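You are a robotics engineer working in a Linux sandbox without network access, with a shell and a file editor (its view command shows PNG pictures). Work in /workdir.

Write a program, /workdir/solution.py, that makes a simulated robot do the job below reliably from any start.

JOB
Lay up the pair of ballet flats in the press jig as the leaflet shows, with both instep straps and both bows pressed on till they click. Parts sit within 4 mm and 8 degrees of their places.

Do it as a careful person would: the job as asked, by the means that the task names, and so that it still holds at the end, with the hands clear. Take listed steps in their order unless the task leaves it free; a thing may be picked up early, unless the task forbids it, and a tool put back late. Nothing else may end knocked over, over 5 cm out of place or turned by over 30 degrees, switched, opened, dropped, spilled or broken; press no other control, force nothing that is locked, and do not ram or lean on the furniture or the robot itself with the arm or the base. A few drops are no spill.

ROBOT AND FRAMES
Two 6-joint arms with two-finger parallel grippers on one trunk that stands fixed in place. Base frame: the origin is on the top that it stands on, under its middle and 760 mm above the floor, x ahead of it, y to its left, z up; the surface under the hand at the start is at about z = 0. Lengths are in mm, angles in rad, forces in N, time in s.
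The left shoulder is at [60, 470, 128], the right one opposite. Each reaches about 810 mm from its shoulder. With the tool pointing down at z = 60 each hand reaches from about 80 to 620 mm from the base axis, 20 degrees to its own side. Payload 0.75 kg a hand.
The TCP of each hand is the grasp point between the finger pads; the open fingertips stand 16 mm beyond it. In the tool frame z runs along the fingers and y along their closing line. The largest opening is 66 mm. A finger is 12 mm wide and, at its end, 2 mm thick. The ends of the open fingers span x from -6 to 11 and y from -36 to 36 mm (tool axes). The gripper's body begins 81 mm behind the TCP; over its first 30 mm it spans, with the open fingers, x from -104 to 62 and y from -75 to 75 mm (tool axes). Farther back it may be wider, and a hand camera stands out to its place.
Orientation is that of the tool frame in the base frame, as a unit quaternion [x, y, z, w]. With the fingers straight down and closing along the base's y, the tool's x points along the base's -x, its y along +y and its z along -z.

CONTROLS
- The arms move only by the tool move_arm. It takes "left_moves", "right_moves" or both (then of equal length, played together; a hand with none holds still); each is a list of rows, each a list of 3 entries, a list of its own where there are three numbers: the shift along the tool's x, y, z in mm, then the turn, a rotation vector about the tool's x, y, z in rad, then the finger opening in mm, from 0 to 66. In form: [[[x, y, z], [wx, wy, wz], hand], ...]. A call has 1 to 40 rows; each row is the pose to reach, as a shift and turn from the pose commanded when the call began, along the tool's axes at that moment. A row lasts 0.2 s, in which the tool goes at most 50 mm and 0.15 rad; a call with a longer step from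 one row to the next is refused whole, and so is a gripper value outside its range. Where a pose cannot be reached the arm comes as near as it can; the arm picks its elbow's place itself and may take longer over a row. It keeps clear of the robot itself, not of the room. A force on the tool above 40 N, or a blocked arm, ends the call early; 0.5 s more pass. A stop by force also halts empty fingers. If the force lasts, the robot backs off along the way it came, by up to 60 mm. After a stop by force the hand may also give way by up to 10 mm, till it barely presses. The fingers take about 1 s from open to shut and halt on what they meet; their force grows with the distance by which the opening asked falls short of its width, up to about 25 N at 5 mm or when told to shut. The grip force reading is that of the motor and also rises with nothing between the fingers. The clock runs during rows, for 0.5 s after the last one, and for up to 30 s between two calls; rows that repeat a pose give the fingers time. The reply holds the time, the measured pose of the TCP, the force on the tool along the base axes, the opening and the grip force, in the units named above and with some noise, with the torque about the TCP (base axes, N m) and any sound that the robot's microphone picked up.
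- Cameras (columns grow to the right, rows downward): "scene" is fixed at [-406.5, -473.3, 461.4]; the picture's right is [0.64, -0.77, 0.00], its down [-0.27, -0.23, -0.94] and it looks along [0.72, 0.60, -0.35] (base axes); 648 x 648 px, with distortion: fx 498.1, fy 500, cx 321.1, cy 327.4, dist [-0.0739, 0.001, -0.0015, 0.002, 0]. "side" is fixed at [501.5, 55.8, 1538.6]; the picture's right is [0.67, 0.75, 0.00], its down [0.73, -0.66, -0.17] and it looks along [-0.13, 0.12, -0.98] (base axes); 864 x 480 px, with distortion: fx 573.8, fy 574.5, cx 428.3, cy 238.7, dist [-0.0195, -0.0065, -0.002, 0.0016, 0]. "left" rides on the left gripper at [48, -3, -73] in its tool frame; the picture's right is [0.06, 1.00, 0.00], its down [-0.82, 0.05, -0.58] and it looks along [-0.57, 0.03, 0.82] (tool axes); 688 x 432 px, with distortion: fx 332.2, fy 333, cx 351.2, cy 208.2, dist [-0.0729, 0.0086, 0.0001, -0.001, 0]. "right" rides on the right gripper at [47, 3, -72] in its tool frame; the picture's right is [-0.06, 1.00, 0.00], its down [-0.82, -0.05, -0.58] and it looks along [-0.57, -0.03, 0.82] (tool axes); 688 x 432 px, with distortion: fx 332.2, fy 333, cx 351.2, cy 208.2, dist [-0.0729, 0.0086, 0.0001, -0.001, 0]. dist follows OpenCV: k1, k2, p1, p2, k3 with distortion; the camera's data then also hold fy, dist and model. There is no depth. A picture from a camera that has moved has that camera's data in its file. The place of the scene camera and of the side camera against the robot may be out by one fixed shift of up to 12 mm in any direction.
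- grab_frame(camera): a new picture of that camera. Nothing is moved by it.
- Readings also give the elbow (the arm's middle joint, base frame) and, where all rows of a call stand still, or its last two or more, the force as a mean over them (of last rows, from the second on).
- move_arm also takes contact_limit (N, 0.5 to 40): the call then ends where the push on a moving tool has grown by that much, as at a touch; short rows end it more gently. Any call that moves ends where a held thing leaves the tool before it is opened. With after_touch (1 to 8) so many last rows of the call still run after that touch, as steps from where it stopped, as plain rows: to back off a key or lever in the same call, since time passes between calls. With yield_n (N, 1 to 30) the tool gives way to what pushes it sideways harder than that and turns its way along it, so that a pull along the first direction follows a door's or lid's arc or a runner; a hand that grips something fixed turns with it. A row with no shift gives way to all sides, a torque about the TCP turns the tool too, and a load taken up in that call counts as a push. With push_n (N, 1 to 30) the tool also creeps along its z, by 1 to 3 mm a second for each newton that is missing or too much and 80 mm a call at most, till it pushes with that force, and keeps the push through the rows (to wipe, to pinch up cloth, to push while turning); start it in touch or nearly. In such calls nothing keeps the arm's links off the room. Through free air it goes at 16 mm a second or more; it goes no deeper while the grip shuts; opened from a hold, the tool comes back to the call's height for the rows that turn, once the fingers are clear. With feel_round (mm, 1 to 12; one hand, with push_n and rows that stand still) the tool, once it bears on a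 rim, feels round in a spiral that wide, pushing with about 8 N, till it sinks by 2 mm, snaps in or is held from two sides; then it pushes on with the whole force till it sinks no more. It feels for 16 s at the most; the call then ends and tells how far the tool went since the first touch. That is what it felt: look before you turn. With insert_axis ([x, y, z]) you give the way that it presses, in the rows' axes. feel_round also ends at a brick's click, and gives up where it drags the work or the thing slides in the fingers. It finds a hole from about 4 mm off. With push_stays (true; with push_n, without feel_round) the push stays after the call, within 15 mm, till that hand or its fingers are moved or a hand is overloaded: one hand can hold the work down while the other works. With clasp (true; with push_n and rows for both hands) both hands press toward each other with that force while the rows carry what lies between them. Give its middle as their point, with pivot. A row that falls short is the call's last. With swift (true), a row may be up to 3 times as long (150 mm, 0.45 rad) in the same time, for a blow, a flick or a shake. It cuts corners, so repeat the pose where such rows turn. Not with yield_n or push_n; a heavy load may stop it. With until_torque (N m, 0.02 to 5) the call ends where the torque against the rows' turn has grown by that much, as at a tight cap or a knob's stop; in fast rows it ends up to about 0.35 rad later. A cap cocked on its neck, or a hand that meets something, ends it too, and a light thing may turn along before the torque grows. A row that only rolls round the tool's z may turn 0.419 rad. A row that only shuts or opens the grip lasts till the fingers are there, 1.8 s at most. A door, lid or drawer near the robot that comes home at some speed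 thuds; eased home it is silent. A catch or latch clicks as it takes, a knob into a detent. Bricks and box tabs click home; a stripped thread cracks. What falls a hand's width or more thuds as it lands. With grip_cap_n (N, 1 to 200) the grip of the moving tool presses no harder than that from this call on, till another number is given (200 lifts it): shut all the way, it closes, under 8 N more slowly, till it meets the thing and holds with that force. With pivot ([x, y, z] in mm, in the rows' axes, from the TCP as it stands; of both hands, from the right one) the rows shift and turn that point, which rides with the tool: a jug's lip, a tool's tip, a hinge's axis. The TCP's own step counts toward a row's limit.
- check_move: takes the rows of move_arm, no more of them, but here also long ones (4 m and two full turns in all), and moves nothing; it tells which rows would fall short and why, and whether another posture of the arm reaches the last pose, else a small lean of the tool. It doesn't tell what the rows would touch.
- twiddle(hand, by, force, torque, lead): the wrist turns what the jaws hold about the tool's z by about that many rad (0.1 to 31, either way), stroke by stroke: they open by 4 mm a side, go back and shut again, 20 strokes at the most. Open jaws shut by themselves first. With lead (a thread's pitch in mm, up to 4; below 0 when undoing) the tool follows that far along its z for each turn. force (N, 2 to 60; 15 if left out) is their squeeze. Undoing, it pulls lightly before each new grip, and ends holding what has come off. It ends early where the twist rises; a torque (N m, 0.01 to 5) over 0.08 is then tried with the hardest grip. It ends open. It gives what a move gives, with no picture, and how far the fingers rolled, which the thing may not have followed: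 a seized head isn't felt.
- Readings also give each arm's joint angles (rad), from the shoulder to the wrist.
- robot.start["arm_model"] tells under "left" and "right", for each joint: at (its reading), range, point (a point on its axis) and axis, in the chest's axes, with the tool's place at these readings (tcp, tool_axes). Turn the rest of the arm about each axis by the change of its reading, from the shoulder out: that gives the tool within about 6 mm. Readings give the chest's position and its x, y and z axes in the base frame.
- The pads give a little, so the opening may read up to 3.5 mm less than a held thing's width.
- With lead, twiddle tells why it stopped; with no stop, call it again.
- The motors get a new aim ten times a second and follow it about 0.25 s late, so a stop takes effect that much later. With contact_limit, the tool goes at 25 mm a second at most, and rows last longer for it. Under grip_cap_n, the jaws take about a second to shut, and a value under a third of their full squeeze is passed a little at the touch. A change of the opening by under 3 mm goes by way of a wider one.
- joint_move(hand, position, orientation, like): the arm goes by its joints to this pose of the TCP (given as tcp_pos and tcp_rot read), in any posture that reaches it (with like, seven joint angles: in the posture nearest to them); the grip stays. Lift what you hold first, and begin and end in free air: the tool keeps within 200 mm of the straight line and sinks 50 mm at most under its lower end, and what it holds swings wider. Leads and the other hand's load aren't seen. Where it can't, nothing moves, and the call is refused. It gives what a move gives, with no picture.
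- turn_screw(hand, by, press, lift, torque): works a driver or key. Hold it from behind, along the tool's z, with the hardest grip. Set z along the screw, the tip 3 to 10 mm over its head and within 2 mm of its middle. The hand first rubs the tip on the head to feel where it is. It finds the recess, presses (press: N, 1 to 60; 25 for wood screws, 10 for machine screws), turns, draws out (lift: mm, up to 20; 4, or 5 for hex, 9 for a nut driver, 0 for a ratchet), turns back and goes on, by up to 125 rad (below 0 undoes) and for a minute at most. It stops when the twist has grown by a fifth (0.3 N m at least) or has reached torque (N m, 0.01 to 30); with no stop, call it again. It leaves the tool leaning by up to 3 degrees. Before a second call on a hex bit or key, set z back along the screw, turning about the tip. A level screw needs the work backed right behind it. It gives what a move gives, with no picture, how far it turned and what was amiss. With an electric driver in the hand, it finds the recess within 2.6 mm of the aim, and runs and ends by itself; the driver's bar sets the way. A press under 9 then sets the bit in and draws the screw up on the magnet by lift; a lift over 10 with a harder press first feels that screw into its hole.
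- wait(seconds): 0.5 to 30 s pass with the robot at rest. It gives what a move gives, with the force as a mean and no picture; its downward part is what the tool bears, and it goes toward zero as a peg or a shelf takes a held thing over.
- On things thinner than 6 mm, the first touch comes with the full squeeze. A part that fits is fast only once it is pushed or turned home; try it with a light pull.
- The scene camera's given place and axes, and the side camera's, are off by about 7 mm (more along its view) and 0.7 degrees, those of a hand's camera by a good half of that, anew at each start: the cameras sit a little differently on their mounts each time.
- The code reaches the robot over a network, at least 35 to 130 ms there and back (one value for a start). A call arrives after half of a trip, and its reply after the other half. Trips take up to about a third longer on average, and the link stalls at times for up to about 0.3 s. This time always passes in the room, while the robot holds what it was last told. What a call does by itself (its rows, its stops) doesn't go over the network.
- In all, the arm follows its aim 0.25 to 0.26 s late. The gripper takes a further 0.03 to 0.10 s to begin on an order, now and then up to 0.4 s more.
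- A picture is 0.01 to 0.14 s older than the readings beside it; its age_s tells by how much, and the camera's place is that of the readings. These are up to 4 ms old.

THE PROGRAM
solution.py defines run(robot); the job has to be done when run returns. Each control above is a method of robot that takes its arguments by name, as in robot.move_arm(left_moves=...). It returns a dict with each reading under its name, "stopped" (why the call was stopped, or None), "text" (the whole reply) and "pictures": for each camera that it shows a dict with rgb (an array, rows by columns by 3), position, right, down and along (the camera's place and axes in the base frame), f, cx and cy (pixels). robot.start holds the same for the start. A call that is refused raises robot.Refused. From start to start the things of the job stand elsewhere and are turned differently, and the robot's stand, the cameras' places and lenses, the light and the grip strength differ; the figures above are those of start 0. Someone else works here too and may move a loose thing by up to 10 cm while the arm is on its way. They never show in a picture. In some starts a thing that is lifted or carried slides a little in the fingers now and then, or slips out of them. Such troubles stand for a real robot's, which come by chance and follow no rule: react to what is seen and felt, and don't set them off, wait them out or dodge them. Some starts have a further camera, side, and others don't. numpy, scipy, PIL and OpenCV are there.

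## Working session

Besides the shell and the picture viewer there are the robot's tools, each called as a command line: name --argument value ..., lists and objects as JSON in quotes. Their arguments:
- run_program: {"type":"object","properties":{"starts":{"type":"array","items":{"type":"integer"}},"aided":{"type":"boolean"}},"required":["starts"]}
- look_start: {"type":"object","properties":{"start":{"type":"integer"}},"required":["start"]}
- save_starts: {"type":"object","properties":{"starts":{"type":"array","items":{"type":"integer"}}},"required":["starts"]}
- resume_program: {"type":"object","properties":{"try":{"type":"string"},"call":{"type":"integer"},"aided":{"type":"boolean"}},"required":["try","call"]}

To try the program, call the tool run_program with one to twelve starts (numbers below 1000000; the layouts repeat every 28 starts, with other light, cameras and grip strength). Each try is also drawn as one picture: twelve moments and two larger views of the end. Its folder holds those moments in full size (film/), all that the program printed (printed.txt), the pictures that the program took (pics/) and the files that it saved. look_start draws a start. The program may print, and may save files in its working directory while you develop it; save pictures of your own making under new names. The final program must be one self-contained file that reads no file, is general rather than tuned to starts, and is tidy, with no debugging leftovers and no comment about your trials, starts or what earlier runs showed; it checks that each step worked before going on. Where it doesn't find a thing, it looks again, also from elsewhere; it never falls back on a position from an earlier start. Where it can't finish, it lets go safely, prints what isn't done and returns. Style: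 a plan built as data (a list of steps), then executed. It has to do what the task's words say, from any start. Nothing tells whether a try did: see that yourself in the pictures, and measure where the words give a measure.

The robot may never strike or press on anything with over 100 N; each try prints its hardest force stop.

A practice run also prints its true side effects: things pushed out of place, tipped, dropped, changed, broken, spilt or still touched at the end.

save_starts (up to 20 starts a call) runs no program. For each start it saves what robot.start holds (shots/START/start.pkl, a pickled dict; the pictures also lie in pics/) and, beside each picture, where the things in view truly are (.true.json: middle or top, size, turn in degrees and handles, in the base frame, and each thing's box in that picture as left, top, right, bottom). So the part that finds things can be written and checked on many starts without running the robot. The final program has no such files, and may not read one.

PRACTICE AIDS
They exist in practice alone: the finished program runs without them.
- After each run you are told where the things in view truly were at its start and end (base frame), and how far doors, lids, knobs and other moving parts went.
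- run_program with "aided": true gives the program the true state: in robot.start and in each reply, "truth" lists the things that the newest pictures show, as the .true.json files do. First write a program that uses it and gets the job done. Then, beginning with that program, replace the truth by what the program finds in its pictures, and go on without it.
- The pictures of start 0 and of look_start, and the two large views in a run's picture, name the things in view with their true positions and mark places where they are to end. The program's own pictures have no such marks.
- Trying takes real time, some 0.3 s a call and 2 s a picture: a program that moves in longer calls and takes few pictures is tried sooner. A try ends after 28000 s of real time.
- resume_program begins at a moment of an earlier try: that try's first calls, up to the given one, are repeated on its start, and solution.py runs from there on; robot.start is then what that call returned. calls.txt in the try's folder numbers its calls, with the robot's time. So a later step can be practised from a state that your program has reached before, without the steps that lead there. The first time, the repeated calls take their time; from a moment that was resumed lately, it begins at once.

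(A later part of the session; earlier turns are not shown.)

```bash
cd /workdir; cat src/j_arm.py src/k_grips.py
```

```text
# ---------------------------------------------------------------- moving an arm

FINGERTIP = np.array([3.0, 0.0, 15.7])
WIDE_OPEN = 66.0
JOINTS = np.arange(6)
# By how much each joint comes to rest beyond its order when it has turned forwards (first row) or backwards, and by
# how much more the shoulder does so for each mm that the arm reaches out.
JOINT_LAG = np.array([[-1, -4, 1, -3, -6, -2.7], [1.3, -1, 15.6, 3.7, 4, 2.8]]) / 1e3
SHOULDER_LAG = np.outer([20.5, 72], JOINTS == 1) / 1e6
RUN_UP = np.array([0.012, 0.016, 0.018, 0.022, 0.016, 0.024])


class Mishap(Exception):
    """A step did not go as it should, and may be tried again."""


def down(x, y, z, yaw=0.0, tilt=0.0):
    """A pose with the fingers downwards; the camera looks towards the yaw, and the tilt swings the tips that way."""
    return pose((x, y, z), rot_z(yaw) @ rot_y(-tilt) @ TOOL_DOWN)


def raised(T, by):
    return pose(T[:3, 3] + [0, 0, by], T[:3, :3])


class Arm:
    """One arm. Its joints stick and lag, so exact poses are always approached the same way, from above."""

    def __init__(self, robot, world, hand):
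        self.robot, self.world, self.hand = robot, world, hand
        self.load, self.held_width, self.picked_at = None, 0.0, None
        self.parked, self.clicked = False, False
        self.backwards, self.trims = np.zeros(6, int), np.zeros((2, 6))
        self.read(robot.start)
        self.given_mount = inv(self.reading) @ given_pose(robot.start["pictures"][hand])

    def listen(self, reply):
        heard = " ".join(line for line in reply["text"].lower().splitlines() if line.startswith("heard"))
        for word in re.findall(r"snap|click|pop", heard):
            self.clicked = word != "pop"
        return reply

    def read(self, reply):
        self.listen(reply)
        rotation = Rotation.from_quat(reply[self.hand + "_tcp_rot"]).as_matrix()
        self.reading = pose(reply[self.hand + "_tcp_pos"], rotation)
        self.q = inverse(self.hand, self.reading)
        self.width = reply[self.hand + "_gripper_width"]
        self.push = reply[self.hand + "_wrist_force"][2]

    def picture(self):
        return self.listen(self.robot.grab_frame(camera=self.hand))["pictures"][self.hand]

    def wait(self, seconds):
        self.read(self.robot.wait(seconds=seconds))

    @property
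    def tool(self):
        return self.world.tool(self.hand, self.q)

    @property
    def holds_load(self):
        return self.width > self.held_width - 4

    def joints(self, T):
        q = self.world.joints(self.hand, T)
        if joint_room(q) < -0.02:
            raise Mishap(f"a pose is out of the {self.hand} arm's reach")
        return q

    def set_opening(self, opening):
        row = [[0, 0, 0], [0, 0, 0], float(np.clip(opening, 0, WIDE_OPEN))]
        self.read(self.robot.move_arm(**{self.hand + "_moves": [row]}))

    def order(self, q):
        T = forward(self.hand, q)
        try:
            reply = self.robot.joint_move(hand=self.hand, position=T[:3, 3].tolist(), like=np.insert(q, 2, 0).tolist(),
                                          orientation=Rotation.from_matrix(T[:3, :3]).as_quat().tolist())
        except self.robot.Refused as refusal:
            raise Mishap(f"a move was refused ({refusal})") from None
        self.read(reply)
        self.parked = False
        if reply["stopped"]:
            raise Mishap(f"a move was stopped ({reply['stopped']})")

    def lags(self, q):
        reach = np.linalg.norm(forward(self.hand, q)[:2, 3] - shoulder(self.hand)[:2])
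        return JOINT_LAG + SHOULDER_LAG * reach + self.trims

    def send(self, goal):
        """Orders the joints so that they come to rest at these readings."""
        self.backwards = np.where(np.abs(goal - self.q) > 0.004, goal < self.q, self.backwards)
        self.order(goal - self.lags(goal)[self.backwards, JOINTS])

    def within_reach(self, T, radius=None):
        """The joint readings for a pose in free air, drawn towards the middle of the arm's range as far as need be."""
        out = T[:2, 3] - shoulder(self.hand)[:2]
        distance = np.linalg.norm(out)
        for r in np.linspace(min(distance, radius or distance), 300, 40):
            q = self.world.joints(self.hand, pose([*(T[:2, 3] + out * (r / distance - 1)), T[2, 3]], T[:3, :3]))
            if q is not None:
                q[5] = np.clip(q[5], JOINT_LOW[5] + 0.01, JOINT_HIGH[5] - 0.01)
                if joint_room(q) > 0:
                    return q
        return None

    def way_is_clear(self, start, end, margin):
        """Whether a move by the joints keeps this far from everything, or at least gains room towards its middle."""
        balls = finger_balls(self.width)
        if self.load:
            balls = np.vstack([balls, load_balls(self.load, self.load.pose)])
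        things = [thing for thing in self.world.things if not thing.holder]
        postures = np.linspace(start, end, 2 + int(np.abs(end - start).max() / 0.06))
        room = np.array([min(room_for_arm(self.world, self.hand, q, balls) + 10,
                             room_among(things, placed(self.world.tool(self.hand, q), balls))) for q in postures])
        ramp = np.arange(len(room)) * margin / 5 - 3
        return (room >= np.minimum(margin, np.minimum(room[0] + ramp, room[-1] + ramp[::-1]))).all()

    def ways_to(self, goal):
        """Rows of postures that lead to a goal, ever higher up and nearer to the arm's base."""
        yield [goal]
        ends = [self.world.tool(self.hand, q) for q in (self.q, goal)]
        above = [self.within_reach(raised(T, max(100 - T[2, 3], 0))) for T in ends]
        for height, radius in ((100, None), (130, None), (170, None), (150, 380), (230, 380), (300, 300), (340, 240)):
            first, last = (self.within_reach(raised(T, max(height - T[2, 3], 0)), radius) for T in ends)
            for way in ([last], [first], [first, last], [above[0], first, last, above[1]]):
                if all(q is not None for q in way):
                    yield way + [goal]

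    def travel(self, goal):
        """Goes to these joint readings by the lowest way that is clear."""
        for margin in (22.0, 8.0):
            for way in self.ways_to(goal):
                if all(self.way_is_clear(a, b, margin) for a, b in zip([self.q] + way, way)):
                    for q in way:
                        self.send(q)
                    return
        raise Mishap(f"the {self.hand} arm finds no clear way")

    def go_near(self, T):
        goal = self.within_reach(T)
        if goal is None:
            raise Mishap(f"a pose is out of the {self.hand} arm's reach")
        self.travel(goal)

    def approach(self, T, from_afar=False):
        """Comes down to a pose with a short run-up in every joint, and learns by how much the joints lag there."""
        q = self.joints(T)
        back = np.linalg.solve(jacobian(self.hand, q), np.r_[T[2, :3], 0, 0, 0]) * 20
        back = np.where(back > 0.003, 1, -1) * np.clip(np.abs(back), RUN_UP, 0.15)
        if from_afar:
            self.trims *= 0.5
        (self.travel if from_afar else self.send)(q + back)
        self.send(q)
        self.wait(0.8)
        self.trims[self.backwards, JOINTS] += 0.7 * (self.q - q)
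        self.trims = np.clip(self.trims, -0.02, 0.02)

    def lower(self, T):
        self.send(self.joints(T))

    def rise(self, by):
        """Goes straight up; first the joints take up their slack, so that all of them set off together."""
        goal = self.within_reach(raised(self.tool, by))
        if goal is None:
            raise Mishap(f"the {self.hand} arm cannot rise")
        forwards, backwards = self.lags(self.q)
        share = 0.5 - np.clip((goal - self.q) / 0.02, -0.42, 0.42)
        self.order(self.q - forwards - share * (backwards - forwards))
        self.send(goal)

    def park(self):
        if not self.parked:
            self.go_near(down(260, 470 * SIDE[self.hand], 300))
            self.parked = True


# ---------------------------------------------------------------- where parts go and how they are held

# For each kind: what it lies on, its place there for the left shoe, and the height below which no fingertip can go.
Seat = collections.namedtuple("Seat", "base x y z stop")
SEATS = {
    "heel": Seat("jig", HEEL_X, NEST[1], 10.0, 15.5),
    "sole": Seat("jig", *NEST, 18.0, 18.0),
    "shank": Seat("sole", SHANK_X, -0.2, 3.2, 7.0),
    "cushion": Seat("sole", CUSHION_X, -0.4, 3.2, 7.0),
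    "insole": Seat("sole", 0, 0, 7.0, 13.2),
    "gel": Seat("insole", GEL_X, 0, 0, 2.7),
    "upper": Seat("sole", 0, 0, 9.7, 14.0),
    "strap": Seat("upper", *LEDGES, LEDGE_TOP, 10.0),
    "bow": Seat("upper", *STUD, STUD_TOP, 22.0),
}
COVERS = {"sole": ("heel",), "insole": ("shank", "cushion"), "upper": ("insole", "sole")}
SNAPPING = ("strap", "bow")

# Where the fingertips go on a left part, the turn of their closing line from its y, and the width that they meet.
# The first grip of each kind serves for laying it in; the others only for fetching it from an awkward place.
Grip = collections.namedtuple("Grip", "x y z turn width")
GRIPS = {
    "heel": [Grip(7, 0, 1.8, 0, 45.6), Grip(0, 0, 1.0, np.pi / 2, 49.6)],
    "sole": [Grip(-25, 1.8, 3.0, 0.03, 50.4)],
    "shank": [Grip(0, 0, -1.5, 0, 11.4), Grip(0, 0, -2, np.pi / 2, 54)],
    "cushion": [Grip(0, 0, -1.6, 0, 33.6), Grip(0, 0, -2, np.pi / 2, 41.9)],
    "insole": [Grip(-25, 1.8, -2.2, 0.03, 43.1)],
    "gel": [Grip(0, 0, 0.3, 0, 23.1), Grip(0, 0, 0, np.pi / 2, 28.9)],
    "upper": [Grip(-30, 1.4, 10.0, 0.02, 42.0)],
    "strap": [Grip(0, 0, 4.0, 0, 54.8), Grip(0, 0, 24, np.pi / 2, 11.8)],
    "bow": [Grip(0, 0, 1.5, 0, 36.3)],
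}
TILTS = np.radians([0, 8, -8, 16, -16, 26, -26])
Hold = collections.namedtuple("Hold", "cost arm grip tool")


def place_of(kind, side):
    """Where a part belongs, in the frame of what it lies on."""
    seat = SEATS[kind]
    return flat(seat.x, seat.y * side, seat.z)


def tool_on_part(thing, grip, flip, tilt):
    """The tool's pose in the part's frame."""
    return down(grip.x, grip.y * thing.side, grip.z + 5 * abs(np.sin(tilt)), grip.turn * thing.side + flip, tilt) @ pose(-FINGERTIP)


def free_grip(world, thing, grip):
    """The grip, moved up as far as what lies under the fingertips makes needful."""
    tips = [(x, y * (grip.width / 2 + out), 0) for x in (-4, 0, 4) for y in (1, -1) for out in (1.5, 4, 7.5)]
    tips = carry(thing.pose @ tool_on_part(thing, grip, 0, 0) @ pose(FINGERTIP), tips)
    near = [other for other in world.things if other is not thing and not other.holder and gap(other.pose, thing.pose) < 260]
    return grip._replace(z=grip.z + max((ground(near, tips) + 0.2 - tips[:, 2]).max(), 0))


def holds_of(arm, thing, grips):
    """The ways in which an arm could take hold of a thing where it lies, each with a cost."""
    holds = []
    for wanted in grips:
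        grip = free_grip(arm.world, thing, wanted)
        for flip in (0, np.pi):
            for tilt in TILTS:
                tool = tool_on_part(thing, grip, flip, tilt)
                cost = 6 * abs(tilt) + (grip.z - wanted.z) ** 2 / 4 + pose_cost(arm, thing, thing.pose @ tool, grip.width + 12)
                if cost < np.inf:
                    holds.append(Hold(cost, arm, grip, tool))
    return holds


def pose_cost(arm, thing, T, opening, among_things=True):
    """How awkward a pose of the tool is: near the end of the arm's range, or close to other things."""
    world, hand = arm.world, arm.hand
    q, above = world.joints(hand, T), world.joints(hand, raised(T, 40))
    if min(joint_room(q), joint_room(above)) < 0.03:
        return np.inf
    fingers = finger_balls(min(opening, WIDE_OPEN))
    room = min(room_for_arm(world, hand, posture, fingers) for posture in (q, above))
    if room < 4:
        return np.inf
    cost = (max(30 - room, 0) / 12) ** 2 + max(1.1 - q[2], 0) ** 2 * 6 + max(q[2] - 2.5, 0) * 2
    if among_things:
        balls = placed(T, np.vstack([fingers, BODY_BALLS]))
        for other in world.things:
            if other is not thing and other.kind != "tray" and gap(other.pose, T) < 250:
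                cost += max(2 - (thing_distance(other, balls[:, :3]) - balls[:, 3]).min(), 0) / 4
    return cost


def turned_ways(kind):
    return [flat(0, 0, 0, turn) for turn in ((0, np.pi) if kind in SAME_TURNED_ROUND else (0,))]


def best_transfer(arms, thing, target, grips):
    """The cheapest hold with which one of the arms can bring a thing to a target, and the target's turn for it."""
    options = []
    for arm in arms:
        for hold in holds_of(arm, thing, grips):
            for turn in turned_ways(thing.kind):
                T = target @ turn @ hold.tool
                looking_back = (inv(target) @ T)[0, 0] > 0
                cost = hold.cost + pose_cost(arm, thing, T, hold.grip.width + 12, False) + 0.8 * looking_back
                if cost < np.inf:
                    options.append((hold._replace(cost=cost), turn))
    return min(options, key=lambda option: option[0].cost, default=None)


def misfit(thing, T, target):
    """For a thing at T: how far its corners lie from their places in plan, and how high above them."""
    corners = carry(inv(target) @ T, load_balls(thing, np.eye(4))[:, :3]) - load_balls(thing, np.eye(4))[:, :3]
    return np.linalg.norm(corners[:, :2], axis=1).max(), corners[:, 2].max()


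def best_relay(arms, thing, target):
    """A free spot on the bench to which one arm can bring a thing, and from which one can bring it to its target."""
    world, grip = arms[0].world, GRIPS[thing.kind][0]
    others = [other for other in world.things if other is not thing]
    fetchers = [arm for arm in arms if holds_of(arm, thing, GRIPS[thing.kind])]
    layers = [arm for arm in arms if pose_cost(arm, thing, target @ tool_on_part(thing, grip, 0, 0), 0, False) < np.inf]
    if not fetchers or not layers:
        raise Mishap(f"the {thing.kind} is out of reach")
    users = [arm for arm in fetchers if arm in layers][:1] or [fetchers[0], layers[0]]
    spots = []
    for x in range(70, 451, 20):
        for y in range(-600, 601, 20):
            distances = [np.hypot(*(shoulder(arm.hand)[:2] - (x, y))) for arm in users]
            if 220 < min(distances) and max(distances) < 570:
                for yaw in np.radians([0, 90, 180, 270]):
                    spot = flat(x, y, 0, yaw) @ flat(-grip.x, 0)
                    balls = placed(spot, np.vstack([load_balls(thing, np.eye(4)), placed(
                        tool_on_part(thing, grip, 0, 0), finger_balls(grip.width + 12))]))
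                    room = min(room_in_cell(world, users[0].hand, balls),
                               min((thing_distance(other, balls[:, :3]) - balls[:, 3]).min() for other in others))
                    if room > 6:
                        spots.append((max(45 - room, 0) / 10 + max(distances) / 60, spot))
    options = []
    for cost, spot in sorted(spots, key=lambda entry: entry[0])[:24]:
        first = best_transfer(users[:1], thing, spot, GRIPS[thing.kind])
        with world.supposing():
            thing.pose = spot
            second = best_transfer(users[-1:], thing, target, [grip])
        if first and second:
            options.append((cost + first[0].cost + second[0].cost, spot, *first))
    if not options:
        raise Mishap(f"there is no free spot at which to hand the {thing.kind} over")
    return min(options, key=lambda option: option[0])[1:]
```

```bash
cd /workdir; cat src/l_worker.py src/z_plan.py; cat mk.py devwrap.py
```

```text
# ---------------------------------------------------------------- the work

HOVER = 15.0
SLID = spread(2.5, 1.5, 0.04, 0.04)
SHIFTED = spread(7, 1, 0.02, 0.15)
SWUNG = np.array([6, 2, 5, 0.04, 0.15, 0.06])
PRESS_TRIES = [(0, 0), (0, 0), (1.2, 0), (-1.2, 0), (0, 1.1), (0, -1.1), (2.3, 0), (-2.3, 0), (1.3, 1.3), (-1.3, -1.3),
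               (1.3, -1.3), (-1.3, 1.3)]
BENCH = Thing("bench", 1, pose())


class Aim(collections.namedtuple("Aim", "base place stop")):
    """A place in the frame of another thing, and the height there below which no fingertip can go."""

    @property
    def target(self):
        return self.base.pose @ self.place

    def tool(self, load):
        T = self.target @ inv(load.pose)
        tips = carry(inv(self.base.pose) @ T, FINGERTIP + [[-5, 0, 0], [5, 0, 0]])
        return raised(T, max(self.stop + 0.4 - tips[:, 2].min(), 0))

    def miss(self, arm):
        return misfit(arm.load, arm.tool @ arm.load.pose, self.target)[0]


class Worker:
    def __init__(self, robot):
        self.robot, self.world, self.dice = robot, World(), np.random.default_rng(1)
        self.arms = {hand: Arm(robot, self.world, hand) for hand in HANDS}
        self.casts, self.laid, self.lost = {}, {}, {}

    def known(self, kind):
        return [thing for thing in self.world.things if thing.kind == kind and thing not in self.laid.values()]

    def use(self, arm):
        """Gets the other arm out of the way."""
        for other in self.arms.values():
            if other is not arm:
                other.park()
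        return arm

    # ------------------------------------------------------------ looking

    def sight_of(self, arm, picture, opening):
        q = inverse(arm.hand, picture.given_pose @ inv(arm.given_mount))
        return Sight(self.world, arm.hand, q, picture, opening, self.dice)

    def look(self, arm, but=()):
        """Takes a picture, and with the known things in it makes sure of where the hand is."""
        sight = self.sight_of(arm, Picture(arm.picture(), self.casts[arm.hand]), arm.width)
        arm.q = sight.q
        sight.follow_all(but)
        return sight

    def look_round(self, arm):
        """Takes pictures all round an arm's base and of the middle of the bench, and finds the camera's mount."""
        side, shots = SIDE[arm.hand], []
        views = [down(*shoulder(arm.hand)[:2] + 190 * np.array([np.cos(b), np.sin(b)]), 325, b, -0.21)
                 for b in np.radians([-35, -70, -105, 0, 35, 70, 105]) * side]
        views[3:3] = [down(230, 130 * side, 200, -0.44 * side), down(310, 190 * side, 170, -1.4 * side)]
        for T in views:
            arm.go_near(T)
            shots.append((arm.picture(), arm.width))
        arm.set_opening(30)
        shots.append((arm.picture(), arm.width))
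        arm.set_opening(WIDE_OPEN)
        self.casts[arm.hand] = cast = np.median([unit(Picture.bench_colour(data["rgb"])) for data, _ in shots], 0)
        pictures = [(Picture(data, cast), opening) for data, opening in shots]
        fingers = [(pictures[k][0], Marks.of_fingers(pictures[k][1])) for k in (5, -1)]
        self.world.mounts[arm.hand], _ = fit_mount(fingers, arm.given_mount)
        return [self.sight_of(arm, *entry) for entry in pictures[:-1]]

    def survey(self):
        for arm in self.arms.values():
            arm.rise(max(290 - arm.tool[2, 3], 10))
            arm.park()
        take_stock([sight for arm in self.arms.values() for sight in self.look_round(self.use(arm))])
        for kind in ("jig", "leaflet"):
            self.find(kind, 1)

    def view_of(self, arm, point, height):
        out = point[:2] - shoulder(arm.hand)[:2]
        distance = np.linalg.norm(out)
        r = np.clip(distance - 0.3 * height + 25, 170, 640 - 0.65 * height)
        tilt = np.clip(np.arctan2(distance - r + 48, height + 73) - 0.32, -0.3, 0.3)
        return down(*shoulder(arm.hand)[:2] + out * r / distance, height, np.arctan2(out[1], out[0]), tilt)

    def nearest_arm(self, point):
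        return self.arms["left" if point[1] > 0 else "right"]

    def search_views(self, side, around):
        """Ever more views of the bench: first round a place where a thing was, then of all that the arms can reach."""
        if around is not None:
            arm = self.nearest_arm(around)
            yield arm, self.view_of(arm, around, 240)
            for angle in np.arange(4) * np.pi / 2:
                yield arm, self.view_of(arm, around + 85 * np.array([np.cos(angle), np.sin(angle), 0]), 170)
        for hand in HANDS[::side]:
            for radius, bearings in ((500, range(-100, 61, 20)), (270, range(105, -106, -35))):
                for b in np.radians(bearings) * SIDE[hand]:
                    point = shoulder(hand) + radius * np.array([np.cos(b), np.sin(b), 0])
                    yield self.arms[hand], self.view_of(self.arms[hand], point, 180)

    def loose_one(self, kind, side):
        things = [thing for thing in self.known(kind) if thing.side == side or kind not in HANDED]
        return max(things, key=lambda thing: thing.pose[1, 3] * side, default=None)

    def find(self, kind, side):
        """A thing of this kind that is not laid yet. One that was lost is searched for, and so is any if none is known."""
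        around, before = self.lost.pop(kind, None), len(self.known(kind))
        if around is not None or self.loose_one(kind, side) is None:
            for arm, T in self.search_views(side, around):
                with contextlib.suppress(Mishap):
                    self.use(arm).go_near(T)
                    sight = self.look(arm)
                    discover([sight], kind) or discover([sight], kind, astray=True)
                if len(self.known(kind)) > before and self.loose_one(kind, side):
                    break
        if self.loose_one(kind, side) is None:
            raise Mishap(f"no {kind} is to be seen")
        return self.loose_one(kind, side)

    def inspect(self, arm, thing, T, *doubts):
        """Looks at a thing from above the tool's pose T, and drawn back so that all of it shows."""
        size = np.ptp(thing.points[:, 0])
        arm.go_near(raised(T, 45 + 0.3 * size) @ pose((10 + 0.25 * size, 0, 0)))
        return self.look(arm, [thing]).follow(thing, *doubts)

    def lose(self, thing, around):
        """Drops a thing from the map, to be searched for round this place."""
        self.lost[thing.kind] = around
        self.laid = {step: part for step, part in self.laid.items() if part is not thing}
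        self.world.forget(thing)

    # ------------------------------------------------------------ picking up and putting down

    def pick(self, thing, hold):
        arm, grip = self.use(hold.arm), hold.grip
        over = max(thing.points[:, 2].max() - grip.z, 0) + HOVER - 3
        seen = self.inspect(arm, thing, thing.pose @ hold.tool, SLID, SHIFTED)
        if seen:
            arm.approach(raised(thing.pose @ hold.tool, over), from_afar=True)
            seen = self.look(arm, [thing]).follow(thing, SLID)
        if not seen:
            self.lose(thing, thing.pose[:3, 3])
            raise Mishap(f"the {thing.kind} is not where it was")
        arm.set_opening(grip.width + 12)
        for turn in range(5):
            if misfit(thing, arm.tool @ inv(hold.tool), thing.pose)[0] < 1.2 + 0.15 * turn:
                break
            arm.approach(raised(thing.pose @ hold.tool, over))
        self.come_down(arm, raised(thing.pose @ hold.tool, 0.8))
        arm.set_opening(0)
        if not -4.5 < arm.width - grip.width < 2.5:
            width = arm.width
            self.world.loosen(thing, SLID)
            arm.set_opening(max(grip.width + 12, width + 6))
            raise Mishap(f"the fingers closed to {width:.0f} mm on the {thing.kind}")
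        self.world.take(arm.hand, arm.q, thing)
        arm.load, arm.held_width, arm.picked_at = thing, arm.width, arm.tool
        self.centre_between_fingers(thing, hold)
        arm.rise(40)

    @staticmethod
    def come_down(arm, T):
        """Lowers the open fingers till their height is right, or till they touch."""
        extra, free = 0.0, arm.push
        for _ in range(4):
            arm.lower(raised(T, extra))
            miss = arm.tool[2, 3] - T[2, 3]
            if miss < 0.7 or arm.push > free + 5:
                break
            extra -= miss

    def centre_between_fingers(self, thing, hold):
        across = int(hold.grip.turn > 1)
        squeezed, held = spread(0.4, 0.3, 0.015, 0.05), spread(50, 50, 1, 0.015)
        squeezed[1 - across], held[1 - across], held[3 + across] = 2.0, 0.4, 0.02
        self.world.loosen(thing, squeezed)
        self.world.pin(thing, inv(hold.tool), held)

    def look_with_load(self, arm):
        if not arm.holds_load:
            raise Mishap(f"the {arm.load.kind} slipped out of the fingers")
        if not self.look(arm).follow(arm.load, SLID, SWUNG):
            raise Mishap(f"the {arm.load.kind} does not show in the fingers")

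    def bring_near(self, arm, aim):
        arm.go_near(raised(aim.tool(arm.load), 70) @ pose((25, 0, 0)))
        self.look_with_load(arm)

    def line_up(self, arm, aim, from_afar):
        """Brings the load exactly above its aim."""
        arm.approach(raised(aim.tool(arm.load), HOVER), from_afar)
        self.look_with_load(arm)
        for turn in range(7):
            if aim.miss(arm) < 0.45 + 0.07 * turn:
                break
            arm.approach(raised(aim.tool(arm.load), HOVER))

    def put(self, arm, aim):
        """Brings the load down onto its aim, and sees that it has got there."""
        self.bring_near(arm, aim)
        for attempt in range(5):
            self.line_up(arm, aim, attempt == 0)
            arm.lower(aim.tool(arm.load))
            self.look_with_load(arm)
            if aim.miss(arm) < 1.2 + 0.3 * attempt:
                return
            arm.rise(HOVER + 10)
        raise Mishap(f"the {arm.load.kind} does not come to its place")

    def press_on(self, arm, aim):
        """Presses the load onto its aim till it clicks; where it does not, tries again a little to the side."""
        self.bring_near(arm, aim)
        for attempt, (x, y) in enumerate(PRESS_TRIES):
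            beside = aim._replace(place=aim.place @ flat(x, y))
            self.line_up(arm, beside, attempt == 0)
            T, arm.clicked = beside.tool(arm.load), False
            for depth in range(0, 13, 2):
                arm.lower(raised(T, -depth))
                if arm.clicked:
                    return
                if arm.push > 15:
                    break
            arm.rise(HOVER + 10)
        raise Mishap(f"the {arm.load.kind} does not click")

    def release(self, arm, target):
        """Lets go of the load, which should come to rest at the target's height, and backs off upwards."""
        thing, arm.load = arm.load, None
        self.world.leave(arm.hand, arm.q, thing)
        thing.pose = raised(thing.pose, target[2, 3] - thing.pose[2, 3])
        self.world.loosen(thing, spread(0.8, 0.6, 0.02, 0.02))
        arm.set_opening(arm.width + 11)
        self.back_off(arm)

    @staticmethod
    def back_off(arm):
        arm.rise(35)
        if arm.width < WIDE_OPEN - 3:
            arm.set_opening(WIDE_OPEN)

    def relay(self, thing, target):
        """Sets a thing down on a free spot from which an arm can bring it to its target."""
        spot, hold, turn = best_relay(list(self.arms.values()), thing, target)
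        self.pick(thing, hold)
        self.put(hold.arm, Aim(BENCH, spot @ turn, 0))
        self.release(hold.arm, spot)

    def lay(self, kind, side):
        seat = SEATS[kind]
        base = self.laid.get((seat.base, side)) or self.find(seat.base, side)
        thing, aim = self.find(kind, side), Aim(base, place_of(kind, side), seat.stop)
        choice = best_transfer(self.arms.values(), thing, aim.target, GRIPS[kind][:1])
        if choice is None:
            self.relay(thing, aim.target)
            choice = best_transfer(self.arms.values(), thing, aim.target, GRIPS[kind][:1])
        if choice is None:
            raise Mishap(f"the {kind} is out of reach")
        (hold, turn), arm = choice, choice[0].arm
        aim = aim._replace(place=aim.place @ turn)
        self.pick(thing, hold)
        (self.press_on if kind in SNAPPING else self.put)(arm, aim)
        self.release(arm, aim.target)
        self.laid[kind, side] = thing
        for covered in COVERS.get(kind, ()):
            self.laid[covered, side].covered = True
        seen = self.inspect(arm, thing, aim.target @ hold.tool, SLID)
        print("laid", kind, side, seen, np.array(misfit(thing, thing.pose, aim.target)), pose_step(inv(aim.target) @ thing.pose))

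    def recover(self):
        """After a mishap: notes what has fallen, puts back what is still held, and gets the hands clear."""
        for arm in self.arms.values():
            with contextlib.suppress(Mishap):
                if arm.load:
                    self.put_back(arm)
            with contextlib.suppress(Mishap):
                if arm.load and arm.holds_load:
                    self.release(arm, arm.tool @ arm.load.pose)
                    continue
                if arm.load:
                    self.lose(arm.load, arm.tool[:3, 3])
                    arm.load = None
                if not arm.parked:
                    self.back_off(arm)

    def put_back(self, arm):
        arm.wait(1.0)
        if arm.holds_load:
            arm.rise(20)
            arm.approach(raised(arm.picked_at, HOVER + 10), from_afar=True)
            arm.approach(raised(arm.picked_at, HOVER))
            arm.lower(raised(arm.picked_at, 1))


# ---------------------------------------------------------------- the plan

PLAN = [(kind, side) for kind in ("heel", "sole", "shank", "cushion", "insole", "gel", "upper", "strap", "bow")
        for side in (1, -1)]


def do_step(worker, kind, side):
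    for _ in range(5):
        try:
            worker.lay(kind, side)
            return True
        except Mishap as mishap:
            print(f"{kind}: {mishap}")
            worker.recover()
    return False


def run(robot):
    worker = Worker(robot)
    worker.survey()
    for kind, side in PLAN:
        if not do_step(worker, kind, side):
            print("not done:", kind, side)
            break
    for arm in worker.arms.values():
        arm.park()
import sys,glob
src=''.join(open(f).read() for f in sorted(glob.glob('/workdir/src/*.py')))
if sys.argv[1]=='final': open('/workdir/solution.py','w').write(src)
else:
    res=eval(sys.argv[2]) if len(sys.argv)>2 else None
    open('/workdir/solution.py','w').write(src+f'\nSTEPS={int(sys.argv[1])}\nRESUME={res!r}\n'+open('/workdir/devwrap.py').read())


# ================= dev only
import pickle, time, os, sys, traceback
np.set_printoptions(precision=2, suppress=True, linewidth=220)
NAMES = {'low heel': 'heel', 'steel shank': 'shank', 'forefoot cushion': 'cushion', 'gel heel pad': 'gel', 'instep strap': 'strap', 'white bow': 'bow'}
class Spy:
    def __init__(s, robot):
        s.robot, s.start, s.Refused, s.log, s.n, s.truth, s.sight, s.npic = robot, robot.start, robot.Refused, [], 0, None, None, 0
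        s.worker = None
    def __getattr__(s, name):
        if name.startswith('__'): raise AttributeError(name)
        def call(**kw):
            s.flush()
            s.n += 1
            try: r = getattr(s.robot, name)(**kw)
            except s.Refused as e:
                s.log.append((name, kw, str(e))); print('   REFUSED', s.n, name, e); raise
            if r.get('truth'): s.truth = r['truth']
            if name == 'grab_frame' and 'heard' in r['text']: print('   !! heard in picture', s.n)
            c = dict(r)
            if name == 'grab_frame':
                s.npic += 1
                c['pictures'] = {k: dict(v, rgb=cv2.imencode('.jpg', v['rgb'][..., ::-1], [1, 97, cv2.IMWRITE_JPEG_SAMPLING_FACTOR, cv2.IMWRITE_JPEG_SAMPLING_FACTOR_444])[1]) for k, v in r['pictures'].items()}
            else:
                extra = [l for l in r['text'].split('\n') if not l.startswith(('left_', 'right_', 'chest', 'clock', 'left joints', 'right joints', 'truth', 'stops so far'))]
                if extra or r['stopped']: print('   !!', s.n, name, extra or r['stopped'])
            s.log.append((name, kw, c))
            return r
        return call
    def flush(s):
        if s.sight is not None:
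            S, n, tag = s.sight; s.sight = None
            print(f'   pic{n} c{s.n} {tag} ' + ' '.join(f"{t.kind}{'*' if t is S.load else ''}:{f.quality:.2f}/{f.count}/{f.surprise:.0f}/{f.jump:.0f}" for t, f in S.fits.items()))
            if DRAW: RECORDS.append(record(S, n, tag, s))
            if DRAW: cv2.imwrite(f'o{n:03d}.jpg', overlay_of(S, f'{n} {tag}'), [1, 90])
RECORDS = []
def record(S, n, tag, spy):
    items = []
    for t in S.things:
        if S.share_shown(t) > 0.02:
            f = S.fits.get(t); items.append(dict(kind=t.kind, side=t.side, T=S.expected(t), q=f.quality if f else 0, n=f.count if f else 0, held=bool(t.holder), sur=getattr(f, 'surprise', 99), covered=t.covered))
    return dict(n=n, call=spy.n, tag=tag, cast=S.cast, mount=S.world.mounts[S.hand], opening=S.opening, items=items, camera=S.camera)
def overlay_of(S, txt):
    im = np.ascontiguousarray(np.clip(S.picture.rgb[..., ::-1], 0, 255).astype(np.uint8))
    for t, f in S.fits.items():
        if f.count:
            for u in S.picture.pixels(carry(f.pose, f.marks.points))[::2]:
                cv2.circle(im, (int(u[0] * 8), int(u[1] * 8)), 5, (0, 255, 255) if t is S.load else (0, 255, 0), -1, cv2.LINE_AA, 3)
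    im = cv2.rotate(im, cv2.ROTATE_180); cv2.putText(im, txt, (5, 20), 0, 0.6, (0, 255, 255), 2); return im
DRAW = True
VERBOSE = True
_look, _send, _lay, _open = Worker.look, Arm.send, Worker.lay, Arm.set_opening
def look(self, arm, *a, **k):
    S = _look(self, arm, *a, **k); S.load = arm.load; S.cast = self.casts[arm.hand]; S.opening = arm.width; self.robot.sight = (S, self.robot.npic, sys._getframe(1).f_code.co_name + '<' + sys._getframe(2).f_code.co_name); return S
def send(self, q):
    try: _send(self, q)
    finally:
        if VERBOSE and sys._getframe(1).f_code.co_name in ('lower', 'rise'):
            T = self.tool; want = self.world.tool(self.hand, q)
            print(f'     c{self.robot.n} {self.hand[0]} {sys._getframe(1).f_code.co_name:6s} tip', carry(T, FINGERTIP).round(1), 'off', (T[:3, 3] - want[:3, 3]).round(1), 'dq', ((self.q - q) * 1000).round().astype(int), f'F{self.push:.0f} w{self.width:.1f}')
def opening(self, w):
    T0 = self.tool; _open(self, w)
    if VERBOSE: print(f'     c{self.robot.n} open {w:.0f} -> {self.width:.1f} moved', (self.tool[:3, 3] - T0[:3, 3]).round(1), f'F{self.push:.0f}')
_lose = Worker.lose
def lose(self, thing, around): print('   LOST', thing.kind, np.round(around)); self.watch = thing.kind; _lose(self, thing, around)
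_find = Worker.find
def find(self, kind, side):
    n = self.robot.npic; had = list(self.known(kind))
    try: return _find(self, kind, side)
    finally:
        if self.robot.npic > n:
            self.robot.flush()
            print('   SEARCH', kind, self.robot.npic - n, 'views:', *[f'{t.pose[:3, 3].round(1)} yaw {np.degrees(heading(t.pose)):.0f} lean {np.degrees(lean(t.pose)):.0f} q{t.quality:.2f}' for t in self.known(kind) if t not in had],
                  'TRUE', *{f"{e['centre']} {e['yaw'] + 90} tilt {e['tilt']}" for c in self.robot.log[-14:] if c and not isinstance(c[2], str) for k, e in true_things(c[2].get('truth')) if k == kind})
Worker.lose, Worker.find = lose, find
_appr = Arm.approach
def approach(self, T, *a, **k):
    _appr(self, T, *a, **k)
    if VERBOSE: print(f'     c{self.robot.n} approach off', (self.tool[:3, 3] - T[:3, 3]).round(1), 'yaw %.1f' % (1000 * wrap(heading(self.tool) - heading(T))), 'trim', (self.trims[self.backwards, JOINTS] * 1000).round().astype(int), f'F{self.push:.0f}')
Worker.look, Arm.send, Arm.set_opening, Arm.approach = look, send, opening, approach
def true_things(truth):
    out = []
    for t in truth or []:
        n = t['name']; k = NAMES.get(n) or n.split()[-1]
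        out.append((k, t))
    return out
def show_truth(w, kind, side):
    t = w.laid.get((kind, side))
    if t is None or not w.robot.truth: return
    c = [e for k, e in true_things(w.robot.truth) if k == kind]
    if c:
        e = min(c, key=lambda e: np.hypot(*(np.array(e['centre'][:2]) - t.pose[:2, 3])))
        print('   TRUE', kind, e['centre'], 'yaw', e['yaw'], 'tilt', e.get('tilt'), e.get('foot_top_z'), 'est', t.pose[:3, 3].round(1), '%.1f %.1f' % (np.degrees(heading(t.pose)), np.degrees(lean(t.pose))))
def dump(w):
    spy = w.robot
    w.robot = None
    for a in w.arms.values(): a.robot = None
    b = {'worker': {k: v for k, v in w.__dict__.items() if k not in ('world', 'arms', 'laid')},
         'world': {k: v for k, v in w.world.__dict__.items() if k != 'things'}, 'things': [t.__dict__ for t in w.world.things],
         'laid': {k: w.world.things.index(t) for k, t in w.laid.items() if t in w.world.things},
         'arms': {h: {k: v for k, v in a.__dict__.items() if k not in ('world', 'load')} for h, a in w.arms.items()}, 'n': spy.n, 'npic': spy.npic}
    b = pickle.dumps(b)
    w.robot = spy
    for a in w.arms.values(): a.robot = spy
    return b
def restore(w, b):
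    b = pickle.loads(b); spy = w.robot
    w.__dict__.update(b['worker']); w.world.__dict__.update(b['world']); w.world.things = []
    for d in b['things']:
        t = Thing(d['kind'], d['side'], d['pose']); t.__dict__.update(d); w.world.things.append(t)
    w.laid = {k: w.world.things[i] for k, i in b['laid'].items()}
    for h, a in w.arms.items(): a.__dict__.update(b['arms'][h]); a.robot = spy
    w.robot = spy; spy.n, spy.npic = b['n'], b['npic']
def run(robot):
    spy = Spy(robot); w = Worker(spy); snaps = {}; t0 = time.time(); plan = PLAN[:STEPS]
    try:
        if RESUME:
            restore(w, pickle.load(open(f'/workdir/runs/{RESUME[0]}/snaps.pkl', 'rb'))[RESUME[1]]); plan = plan[PLAN.index(RESUME[1]):]
            spy.log = [None] * spy.n
        else:
            w.survey()
            print('STOCK', *[f'{t.kind}({t.pose[0,3]:.0f},{t.pose[1,3]:.0f})q{t.quality:.2f}' for t in w.world.things])
        for kind, side in plan:
            spy.flush(); snaps[kind, side] = dump(w)
            print(f'STEP {kind} {side} call {spy.n} real {time.time() - t0:.0f} cpu {time.process_time():.0f}')
            ok = do_step(w, kind, side); spy.flush(); show_truth(w, kind, side)
            if not ok:
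                print('not done', kind, side)
                if kind in ('sole', 'upper'): break
        for arm in w.arms.values(): arm.park()
        print(f'END call {spy.n} real {time.time() - t0:.0f} cpu {time.process_time():.0f}')
    except Exception:
        print(traceback.format_exc())
    finally:
        spy.flush()
        pickle.dump(snaps, open('snaps.pkl', 'wb')); pickle.dump(RECORDS, open('records.pkl', 'wb'))
        pickle.dump(dict(start=dict(robot.start, pictures={h: dict(robot.start['pictures'][h], rgb=None) for h in HANDS if h in robot.start['pictures']}), log=spy.log), open('calls.pkl', 'wb'))
_print = print
_out = open('log.txt', 'w', buffering=1)
def print(*a, **k): _print(*a, **k, file=_out)
```

```bash
cd /workdir; cat rp.py sm.py lg.sh ov.py raw.py ed.py t2.py; cat parts_t.py | head -5; ls runs | wc -l; du -sh runs; ls runs/014_start45 | head -20; df -h /workdir
```

```text
# offline replay of a dev run
import glob,pickle,sys,time,os,builtins
_src=''.join(open(f).read() for f in sorted(glob.glob('/workdir/src/*.py')))
_dev=open('/workdir/devwrap.py').read().split('_print = print')[0]
open('/workdir/_all.py','w').write(_src+'\n'+_dev)
exec(compile(_src+'\n'+_dev,'/workdir/_all.py','exec'))
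from sheet import sheet
DRAW=False;VERBOSE=False
def rundir(name): return sorted(glob.glob(f'/workdir/runs/{name}*'))[-1]
def decode(r):
    r=dict(r)
    if r.get('pictures'): r['pictures']={k:dict(v,rgb=np.ascontiguousarray(cv2.imdecode(v['rgb'],1)[...,::-1])) for k,v in r['pictures'].items()}
    return r
class Done(BaseException): pass
class Fake:
    class Refused(Exception): pass
    def __init__(s,C,n=0): s.start=C['start'];s.log=C['log'];s.i=n
    def __getattr__(s,name):
        if name.startswith('__'): raise AttributeError(name)
        def call(**kw):
            if s.i>=len(s.log): raise Done
            if s.log[s.i][0]!=name:
                if name=='grab_frame':
                    while s.log[s.i][0]!=name: s.i+=1
                else: return s.last
            nm,k,r=s.log[s.i];s.i+=1
            if isinstance(r,str): raise s.Refused(r)
            if name!='grab_frame': s.last=r
            return decode(r)
        return call
def state(name,step):
    d=rundir(name);C=pickle.load(open(d+'/calls.pkl','rb'));S=pickle.load(open(d+'/snaps.pkl','rb'))
    f=Fake(C);spy=Spy(f);w=Worker(spy);restore(w,S[step]);f.i=spy.n;return w,C
def sights_of(w,C,calls=None):
    """all pictures of a run as sights: {picture number: (sight, call index, truth)}"""
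    out={};n=0;last=C['start']
    for i,e in enumerate(C['log']):
        if e is None: continue
        nm,kw,r=e
        if isinstance(r,str): continue
        if nm=='grab_frame':
            n+=1
            if calls is None or n in calls:
                h=kw['camera'];S=w.sight_of(w.arms[h],Picture(decode(r)['pictures'][h],w.casts[h]),last[h+'_gripper_width']);S.truth=r.get('truth');S.call=i+1;out[n]=S
        else: last=r
    return out
def zoom(S,things,box,k=4,wire=False,rot=True):
    x0,y0,x1,y1=box;W,H=S.picture.size
    im=np.clip(S.picture.rgb[...,::-1],0,255).astype(np.uint8)[::-1,::-1][y0:y1,x0:x1]
    im=cv2.resize(((im/255.)**.7*255).astype(np.uint8),None,fx=k,fy=k,interpolation=cv2.INTER_CUBIC)
    def px(p): return ((np.array([W-1,H-1])-S.picture.pixels(p)-[x0,y0])+.5)*k-.5
    for t in things:
        T=S.expected(t)
        m=Marks.in_sight(S.picture,t.meshes,T,S.others(t),most=600)
        for u in px(carry(T,m.points)): cv2.circle(im,(int(u[0]*8),int(u[1]*8)),9,(0,255,0),-1,cv2.LINE_AA,3)
    return im
# sm.py run : the unusual lines of each start's log
import sys,glob,re
for d in sorted(glob.glob(f'runs/{sys.argv[1]}*')):
    print('==',d[5:]);step='';last=None;out=[]
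    for l in open(d+'/log.txt'):
        l=l.rstrip().replace('np.float64','').replace('; the commanded pose is now the measured one','')
        if l.startswith('STEP'): step=' '.join(l.split()[1:3])+' c'+l.split()[4];continue
        if l.startswith('laid'):
            v=[float(x) for x in re.findall(r'-?\d+\.\d*',l)[:2]]
            if 'True' in l and v[0]<2.3 and v[1]<2: continue
        elif l.startswith(('STOCK','     c','   pic','   TRUE')) or "['heard: snap']" in l and step.startswith(('strap','bow')): continue
        out.append(f' [{step}] '+l.strip()[:int(sys.argv[2]) if len(sys.argv)>2 else 170])
    o=[l for k,l in enumerate(out) if l not in out[:k]]
    print('\n'.join(o[:22]))
# lg.sh run from-pattern lines
f=$(ls -d runs/$1* | tail -1)/log.txt
awk -v p="$2" '$0~p{f=1} f' $f | sed -e 's/look_with_load/lwl/; s/np.float64//g; s/the commanded pose is now the measured one//g' | cut -c1-${4:-190} | head -${3:-80}
import sys,cv2,glob
from sheet import sheet
run=glob.glob('runs/'+sys.argv[1]+'*')[-1];idx=eval(sys.argv[2]);cols=int(sys.argv[3]) if len(sys.argv)>3 else 2;sc=float(sys.argv[4]) if len(sys.argv)>4 else 1
crop=eval(sys.argv[5]) if len(sys.argv)>5 else None
ims=[cv2.imread(f'{run}/o{i:03d}.jpg') for i in idx];ims=[i for i in ims if i is not None]
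if crop: ims=[i[crop[1]:crop[3],crop[0]:crop[2]] for i in ims]
sheet(ims,cols,'v/a.png',sc)
# raw.py run "[(pic,(x0,y0,x1,y1)),...]" cols k
import sys,pickle,glob,cv2,numpy as np
from sheet import sheet
def pics(run):
    C=pickle.load(open(sorted(glob.glob('runs/'+run+'*'))[-1]+'/calls.pkl','rb'));out={};n=0
    for e in C['log']:
        if e and e[0]=='grab_frame' and not isinstance(e[2],str): n+=1;out[n]=list(e[2]['pictures'].values())[0]['rgb']
    return out
if __name__=='__main__':
    ims=[];cache={}
    for run,n,b in eval(sys.argv[1]):
        if run not in cache: cache[run]=pics(run)
        im=cv2.imdecode(cache[run][n],1)[::-1,::-1]
        if b: im=im[b[1]:b[3],b[0]:b[2]]
        k=float(sys.argv[3])/im.shape[1]
        im=cv2.resize(((im/255.)**.65*255).astype(np.uint8),None,fx=k,fy=k,interpolation=cv2.INTER_CUBIC);cv2.putText(im,f'{run[-2:]}:{n}',(5,20),0,.6,(0,255,255),2);ims.append(im)
    H=max(i.shape[0] for i in ims);ims=[np.pad(i,((0,H-i.shape[0]),(0,0),(0,0))) for i in ims]
    sheet(ims,int(sys.argv[2]),'v/a.png',1)
def sub(f,a,b):
    s=open(f).read();assert s.count(a)==1,(f,a,s.count(a));open(f,'w').write(s.replace(a,b))
from rp import *
for run in sorted(glob.glob('runs/01[34]_*')):
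    C=pickle.load(open(run+'/calls.pkl','rb'));last=C['start'];seen=set();big=[]
    for i,e in enumerate(C['log']):
        if e is None: continue
        nm,kw,r=e
        if nm=='joint_move':
            h=kw['hand'];q0=np.delete(last[h+'_joint angles'],2);c=np.delete(kw['like'],2)
            P=np.array([forward(h,q)[:3,3] for q in np.linspace(q0,c,21)]);dev=rod_distance(P,P[0],P[-1]+1e-6,0).max();sink=min(P[0,2],P[-1,2])-P[:,2].min()
            if isinstance(r,str):
                k=tuple(c.round(1))
                if k not in seen: seen.add(k);print(run[-2:],i+1,h,q0,c,P[0].round(),P[-1].round(),'dev %.0f sink %.0f'%(dev,sink))
            else: big.append((round(dev),round(sink),np.abs(c-q0).max().round(2)))
        if not isinstance(r,str) and 'left_tcp_pos' in r: last=r
    print(run,'ok max',np.max(big,0))


# ---------------------------------------------------------------- the things of the job
# Each in its own frame: x towards the toe, y to the left, z up from its underside; handed ones for the left foot.

39
1.5G	runs
calls.pkl
calls.txt
film
film.png
log.txt
o021.jpg
o022.jpg
o023.jpg
o024.jpg
o025.jpg
o026.jpg
o027.jpg
o028.jpg
o029.jpg
o030.jpg
o031.jpg
o032.jpg
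o033.jpg
o034.jpg
o035.jpg
Filesystem      Size  Used Avail Use% Mounted on
/dev/vda        252G  3.2G   79G   4% /
```

```bash
cd /workdir; python3 sm.py 014 | cut -c1-230 | head -120
```

```text
== 014_start38
 [sole 1 c110] LOST sole [222. 317.   0.]
 [sole 1 c110] sole: the sole is not where it was
 [sole 1 c110] SEARCH sole 1 views: [281.8 312.5   0. ] yaw -2 lean 0 q0.81 TRUE [228.0, 318.0, 7.0] -1.0 tilt 0 [233.0, 318.0, 7.0] -1.0 tilt 0 [284.0, -163.0, 7.0] -18.0 tilt 0 [287.0
 [sole -1 c150] !! 163 joint_move ['heard: thud', 'stopped (right hand): the held thing left the tool']
 [sole -1 c150] sole: a move was stopped (stopped (right hand): the held thing left the tool)
 [sole -1 c150] LOST sole [268.  -4. 109.]
 [sole -1 c150] SEARCH sole 1 views: [272.5 -66.5   0.3] yaw -10 lean 0 q0.82 TRUE [284.0, -163.0, 46.0] -18.0 tilt 0 [319.0, 102.0, 25.0] 0.0 tilt 0 [284.0, -163.0, 7.0] -18.0 tilt 0 [2
 [shank 1 c222] laid shank 1 True [1.27 5.72] [ 0.36 -0.93  2.61  0.03 -0.11  0.01]
 [bow -1 c649] END call 685 real 724 cpu 42
== 014_start39
 [shank -1 c232] laid shank -1 True [0.99 3.27] [-0.46  0.82  1.05 -0.    0.08  0.  ]
 [bow -1 c637] END call 680 real 704 cpu 39
== 014_start40
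 [sole -1 c178] LOST sole [  14. -300.    0.]
 [sole -1 c178] sole: the sole is not where it was
 [sole -1 c178] SEARCH sole 4 views: [ -57.4 -356.5   -0. ] yaw -97 lean 0 q0.77 TRUE [319.0, 52.0, 25.0] 0.0 tilt 0 [7.0, -305.0, 7.0] 269.0 tilt 0 [-60.0, -357.0, 7.0] 263.0 tilt 0
 [sole -1 c178] sole: the sole does not show in the fingers
 [sole -1 c178] not done sole -1
 [sole -1 c178] END call 326 real 449 cpu 36
== 014_start41
 [bow -1 c646] END call 680 real 742 cpu 41
== 014_start42
 [heel 1 c49] REFUSED 54 joint_move it found no way there; nothing moved
 [heel 1 c49] heel: a move was refused (it found no way there; nothing moved)
 [heel 1 c49] REFUSED 60 joint_move it found no way there; nothing moved
 [heel 1 c49] REFUSED 66 joint_move it found no way there; nothing moved
 [heel 1 c49] REFUSED 72 joint_move it found no way there; nothing moved
 [heel 1 c49] REFUSED 78 joint_move it found no way there; nothing moved
 [heel 1 c49] not done heel 1
 [sole 1 c154] Traceback (most recent call last):
 [sole 1 c154] File "solution.py", line 2025, in run
 [sole 1 c154] ok = do_step(w, kind, side); spy.flush(); show_truth(w, kind, side)
 [sole 1 c154] File "solution.py", line 1879, in do_step
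 [sole 1 c154] worker.lay(kind, side)
 [sole 1 c154] ~~~~~~~~~~^^^^^^^^^^^^
 [sole 1 c154] File "solution.py", line 1841, in lay
 [sole 1 c154] self.laid[covered, side].covered = True
 [sole 1 c154] ~~~~~~~~~^^^^^^^^^^^^^^^
 [sole 1 c154] KeyError: ('heel', 1)
 [sole 1 c154] 
== 014_start43
 [bow -1 c675] END call 709 real 766 cpu 45
== 014_start44
 [shank -1 c244] REFUSED 246 joint_move it found no way there; nothing moved
 [shank -1 c244] shank: a move was refused (it found no way there; nothing moved)
 [shank -1 c244] REFUSED 247 joint_move it found no way there; nothing moved
 [shank -1 c244] REFUSED 248 joint_move it found no way there; nothing moved
 [shank -1 c244] REFUSED 249 joint_move it found no way there; nothing moved
 [shank -1 c244] REFUSED 250 joint_move it found no way there; nothing moved
 [shank -1 c244] not done shank -1
 [insole -1 c351] Traceback (most recent call last):
 [insole -1 c351] File "solution.py", line 2025, in run
 [insole -1 c351] ok = do_step(w, kind, side); spy.flush(); show_truth(w, kind, side)
 [insole -1 c351] File "solution.py", line 1879, in do_step
 [insole -1 c351] worker.lay(kind, side)
 [insole -1 c351] ~~~~~~~~~~^^^^^^^^^^^^
 [insole -1 c351] File "solution.py", line 1841, in lay
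 [insole -1 c351] self.laid[covered, side].covered = True
 [insole -1 c351] ~~~~~~~~~^^^^^^^^^^^^^^^
 [insole -1 c351] KeyError: ('shank', -1)
 [insole -1 c351] 
== 014_start45
 [insole 1 c331] !! 344 joint_move ['stopped (left hand): the held thing left the tool']
 [insole 1 c331] insole: a move was stopped (stopped (left hand): the held thing left the tool)
 [insole 1 c331] LOST insole [273. 347.  70.]
 [insole 1 c331] SEARCH insole 1 views: [287.7 344.3  15. ] yaw -8 lean 0 q0.99 TRUE [293.0, -393.0, 17.0] -5.0 tilt 0 [290.0, 352.0, 17.0] -8.0 tilt 0 [296.0, 353.0, 17.0] -10.0 tilt 0 [
 [upper 1 c488] upper: the fingers closed to 48 mm on the upper
 [strap 1 c562] !! 595 joint_move ['stopped (left hand): the held thing left the tool']
 [strap 1 c562] strap: a move was stopped (stopped (left hand): the held thing left the tool)
 [strap 1 c562] LOST strap [276. 540.  56.]
 [strap 1 c562] REFUSED 610 joint_move it found no way there; nothing moved
 [strap 1 c562] REFUSED 642 joint_move it found no way there; nothing moved
 [strap 1 c562] SEARCH strap 35 views: TRUE [271.0, 561.0, 6.0] 93.0 tilt 90
 [strap -1 c708] REFUSED 709 joint_move it found no way there; nothing moved
 [strap -1 c708] REFUSED 741 joint_move it found no way there; nothing moved
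 [strap -1 c708] SEARCH strap 30 views: TRUE [271.0, 561.0, 6.0] 93.0 tilt 90
 [strap -1 c708] strap: no strap is to be seen
 [strap -1 c708] REFUSED 775 joint_move it found no way there; nothing moved
 [strap -1 c708] REFUSED 807 joint_move it found no way there; nothing moved
 [strap -1 c708] REFUSED 841 joint_move it found no way there; nothing moved
 [strap -1 c708] REFUSED 873 joint_move it found no way there; nothing moved
 [strap -1 c708] REFUSED 907 joint_move it found no way there; nothing moved
 [strap -1 c708] REFUSED 939 joint_move it found no way there; nothing moved
 [strap -1 c708] REFUSED 973 joint_move it found no way there; nothing moved
```

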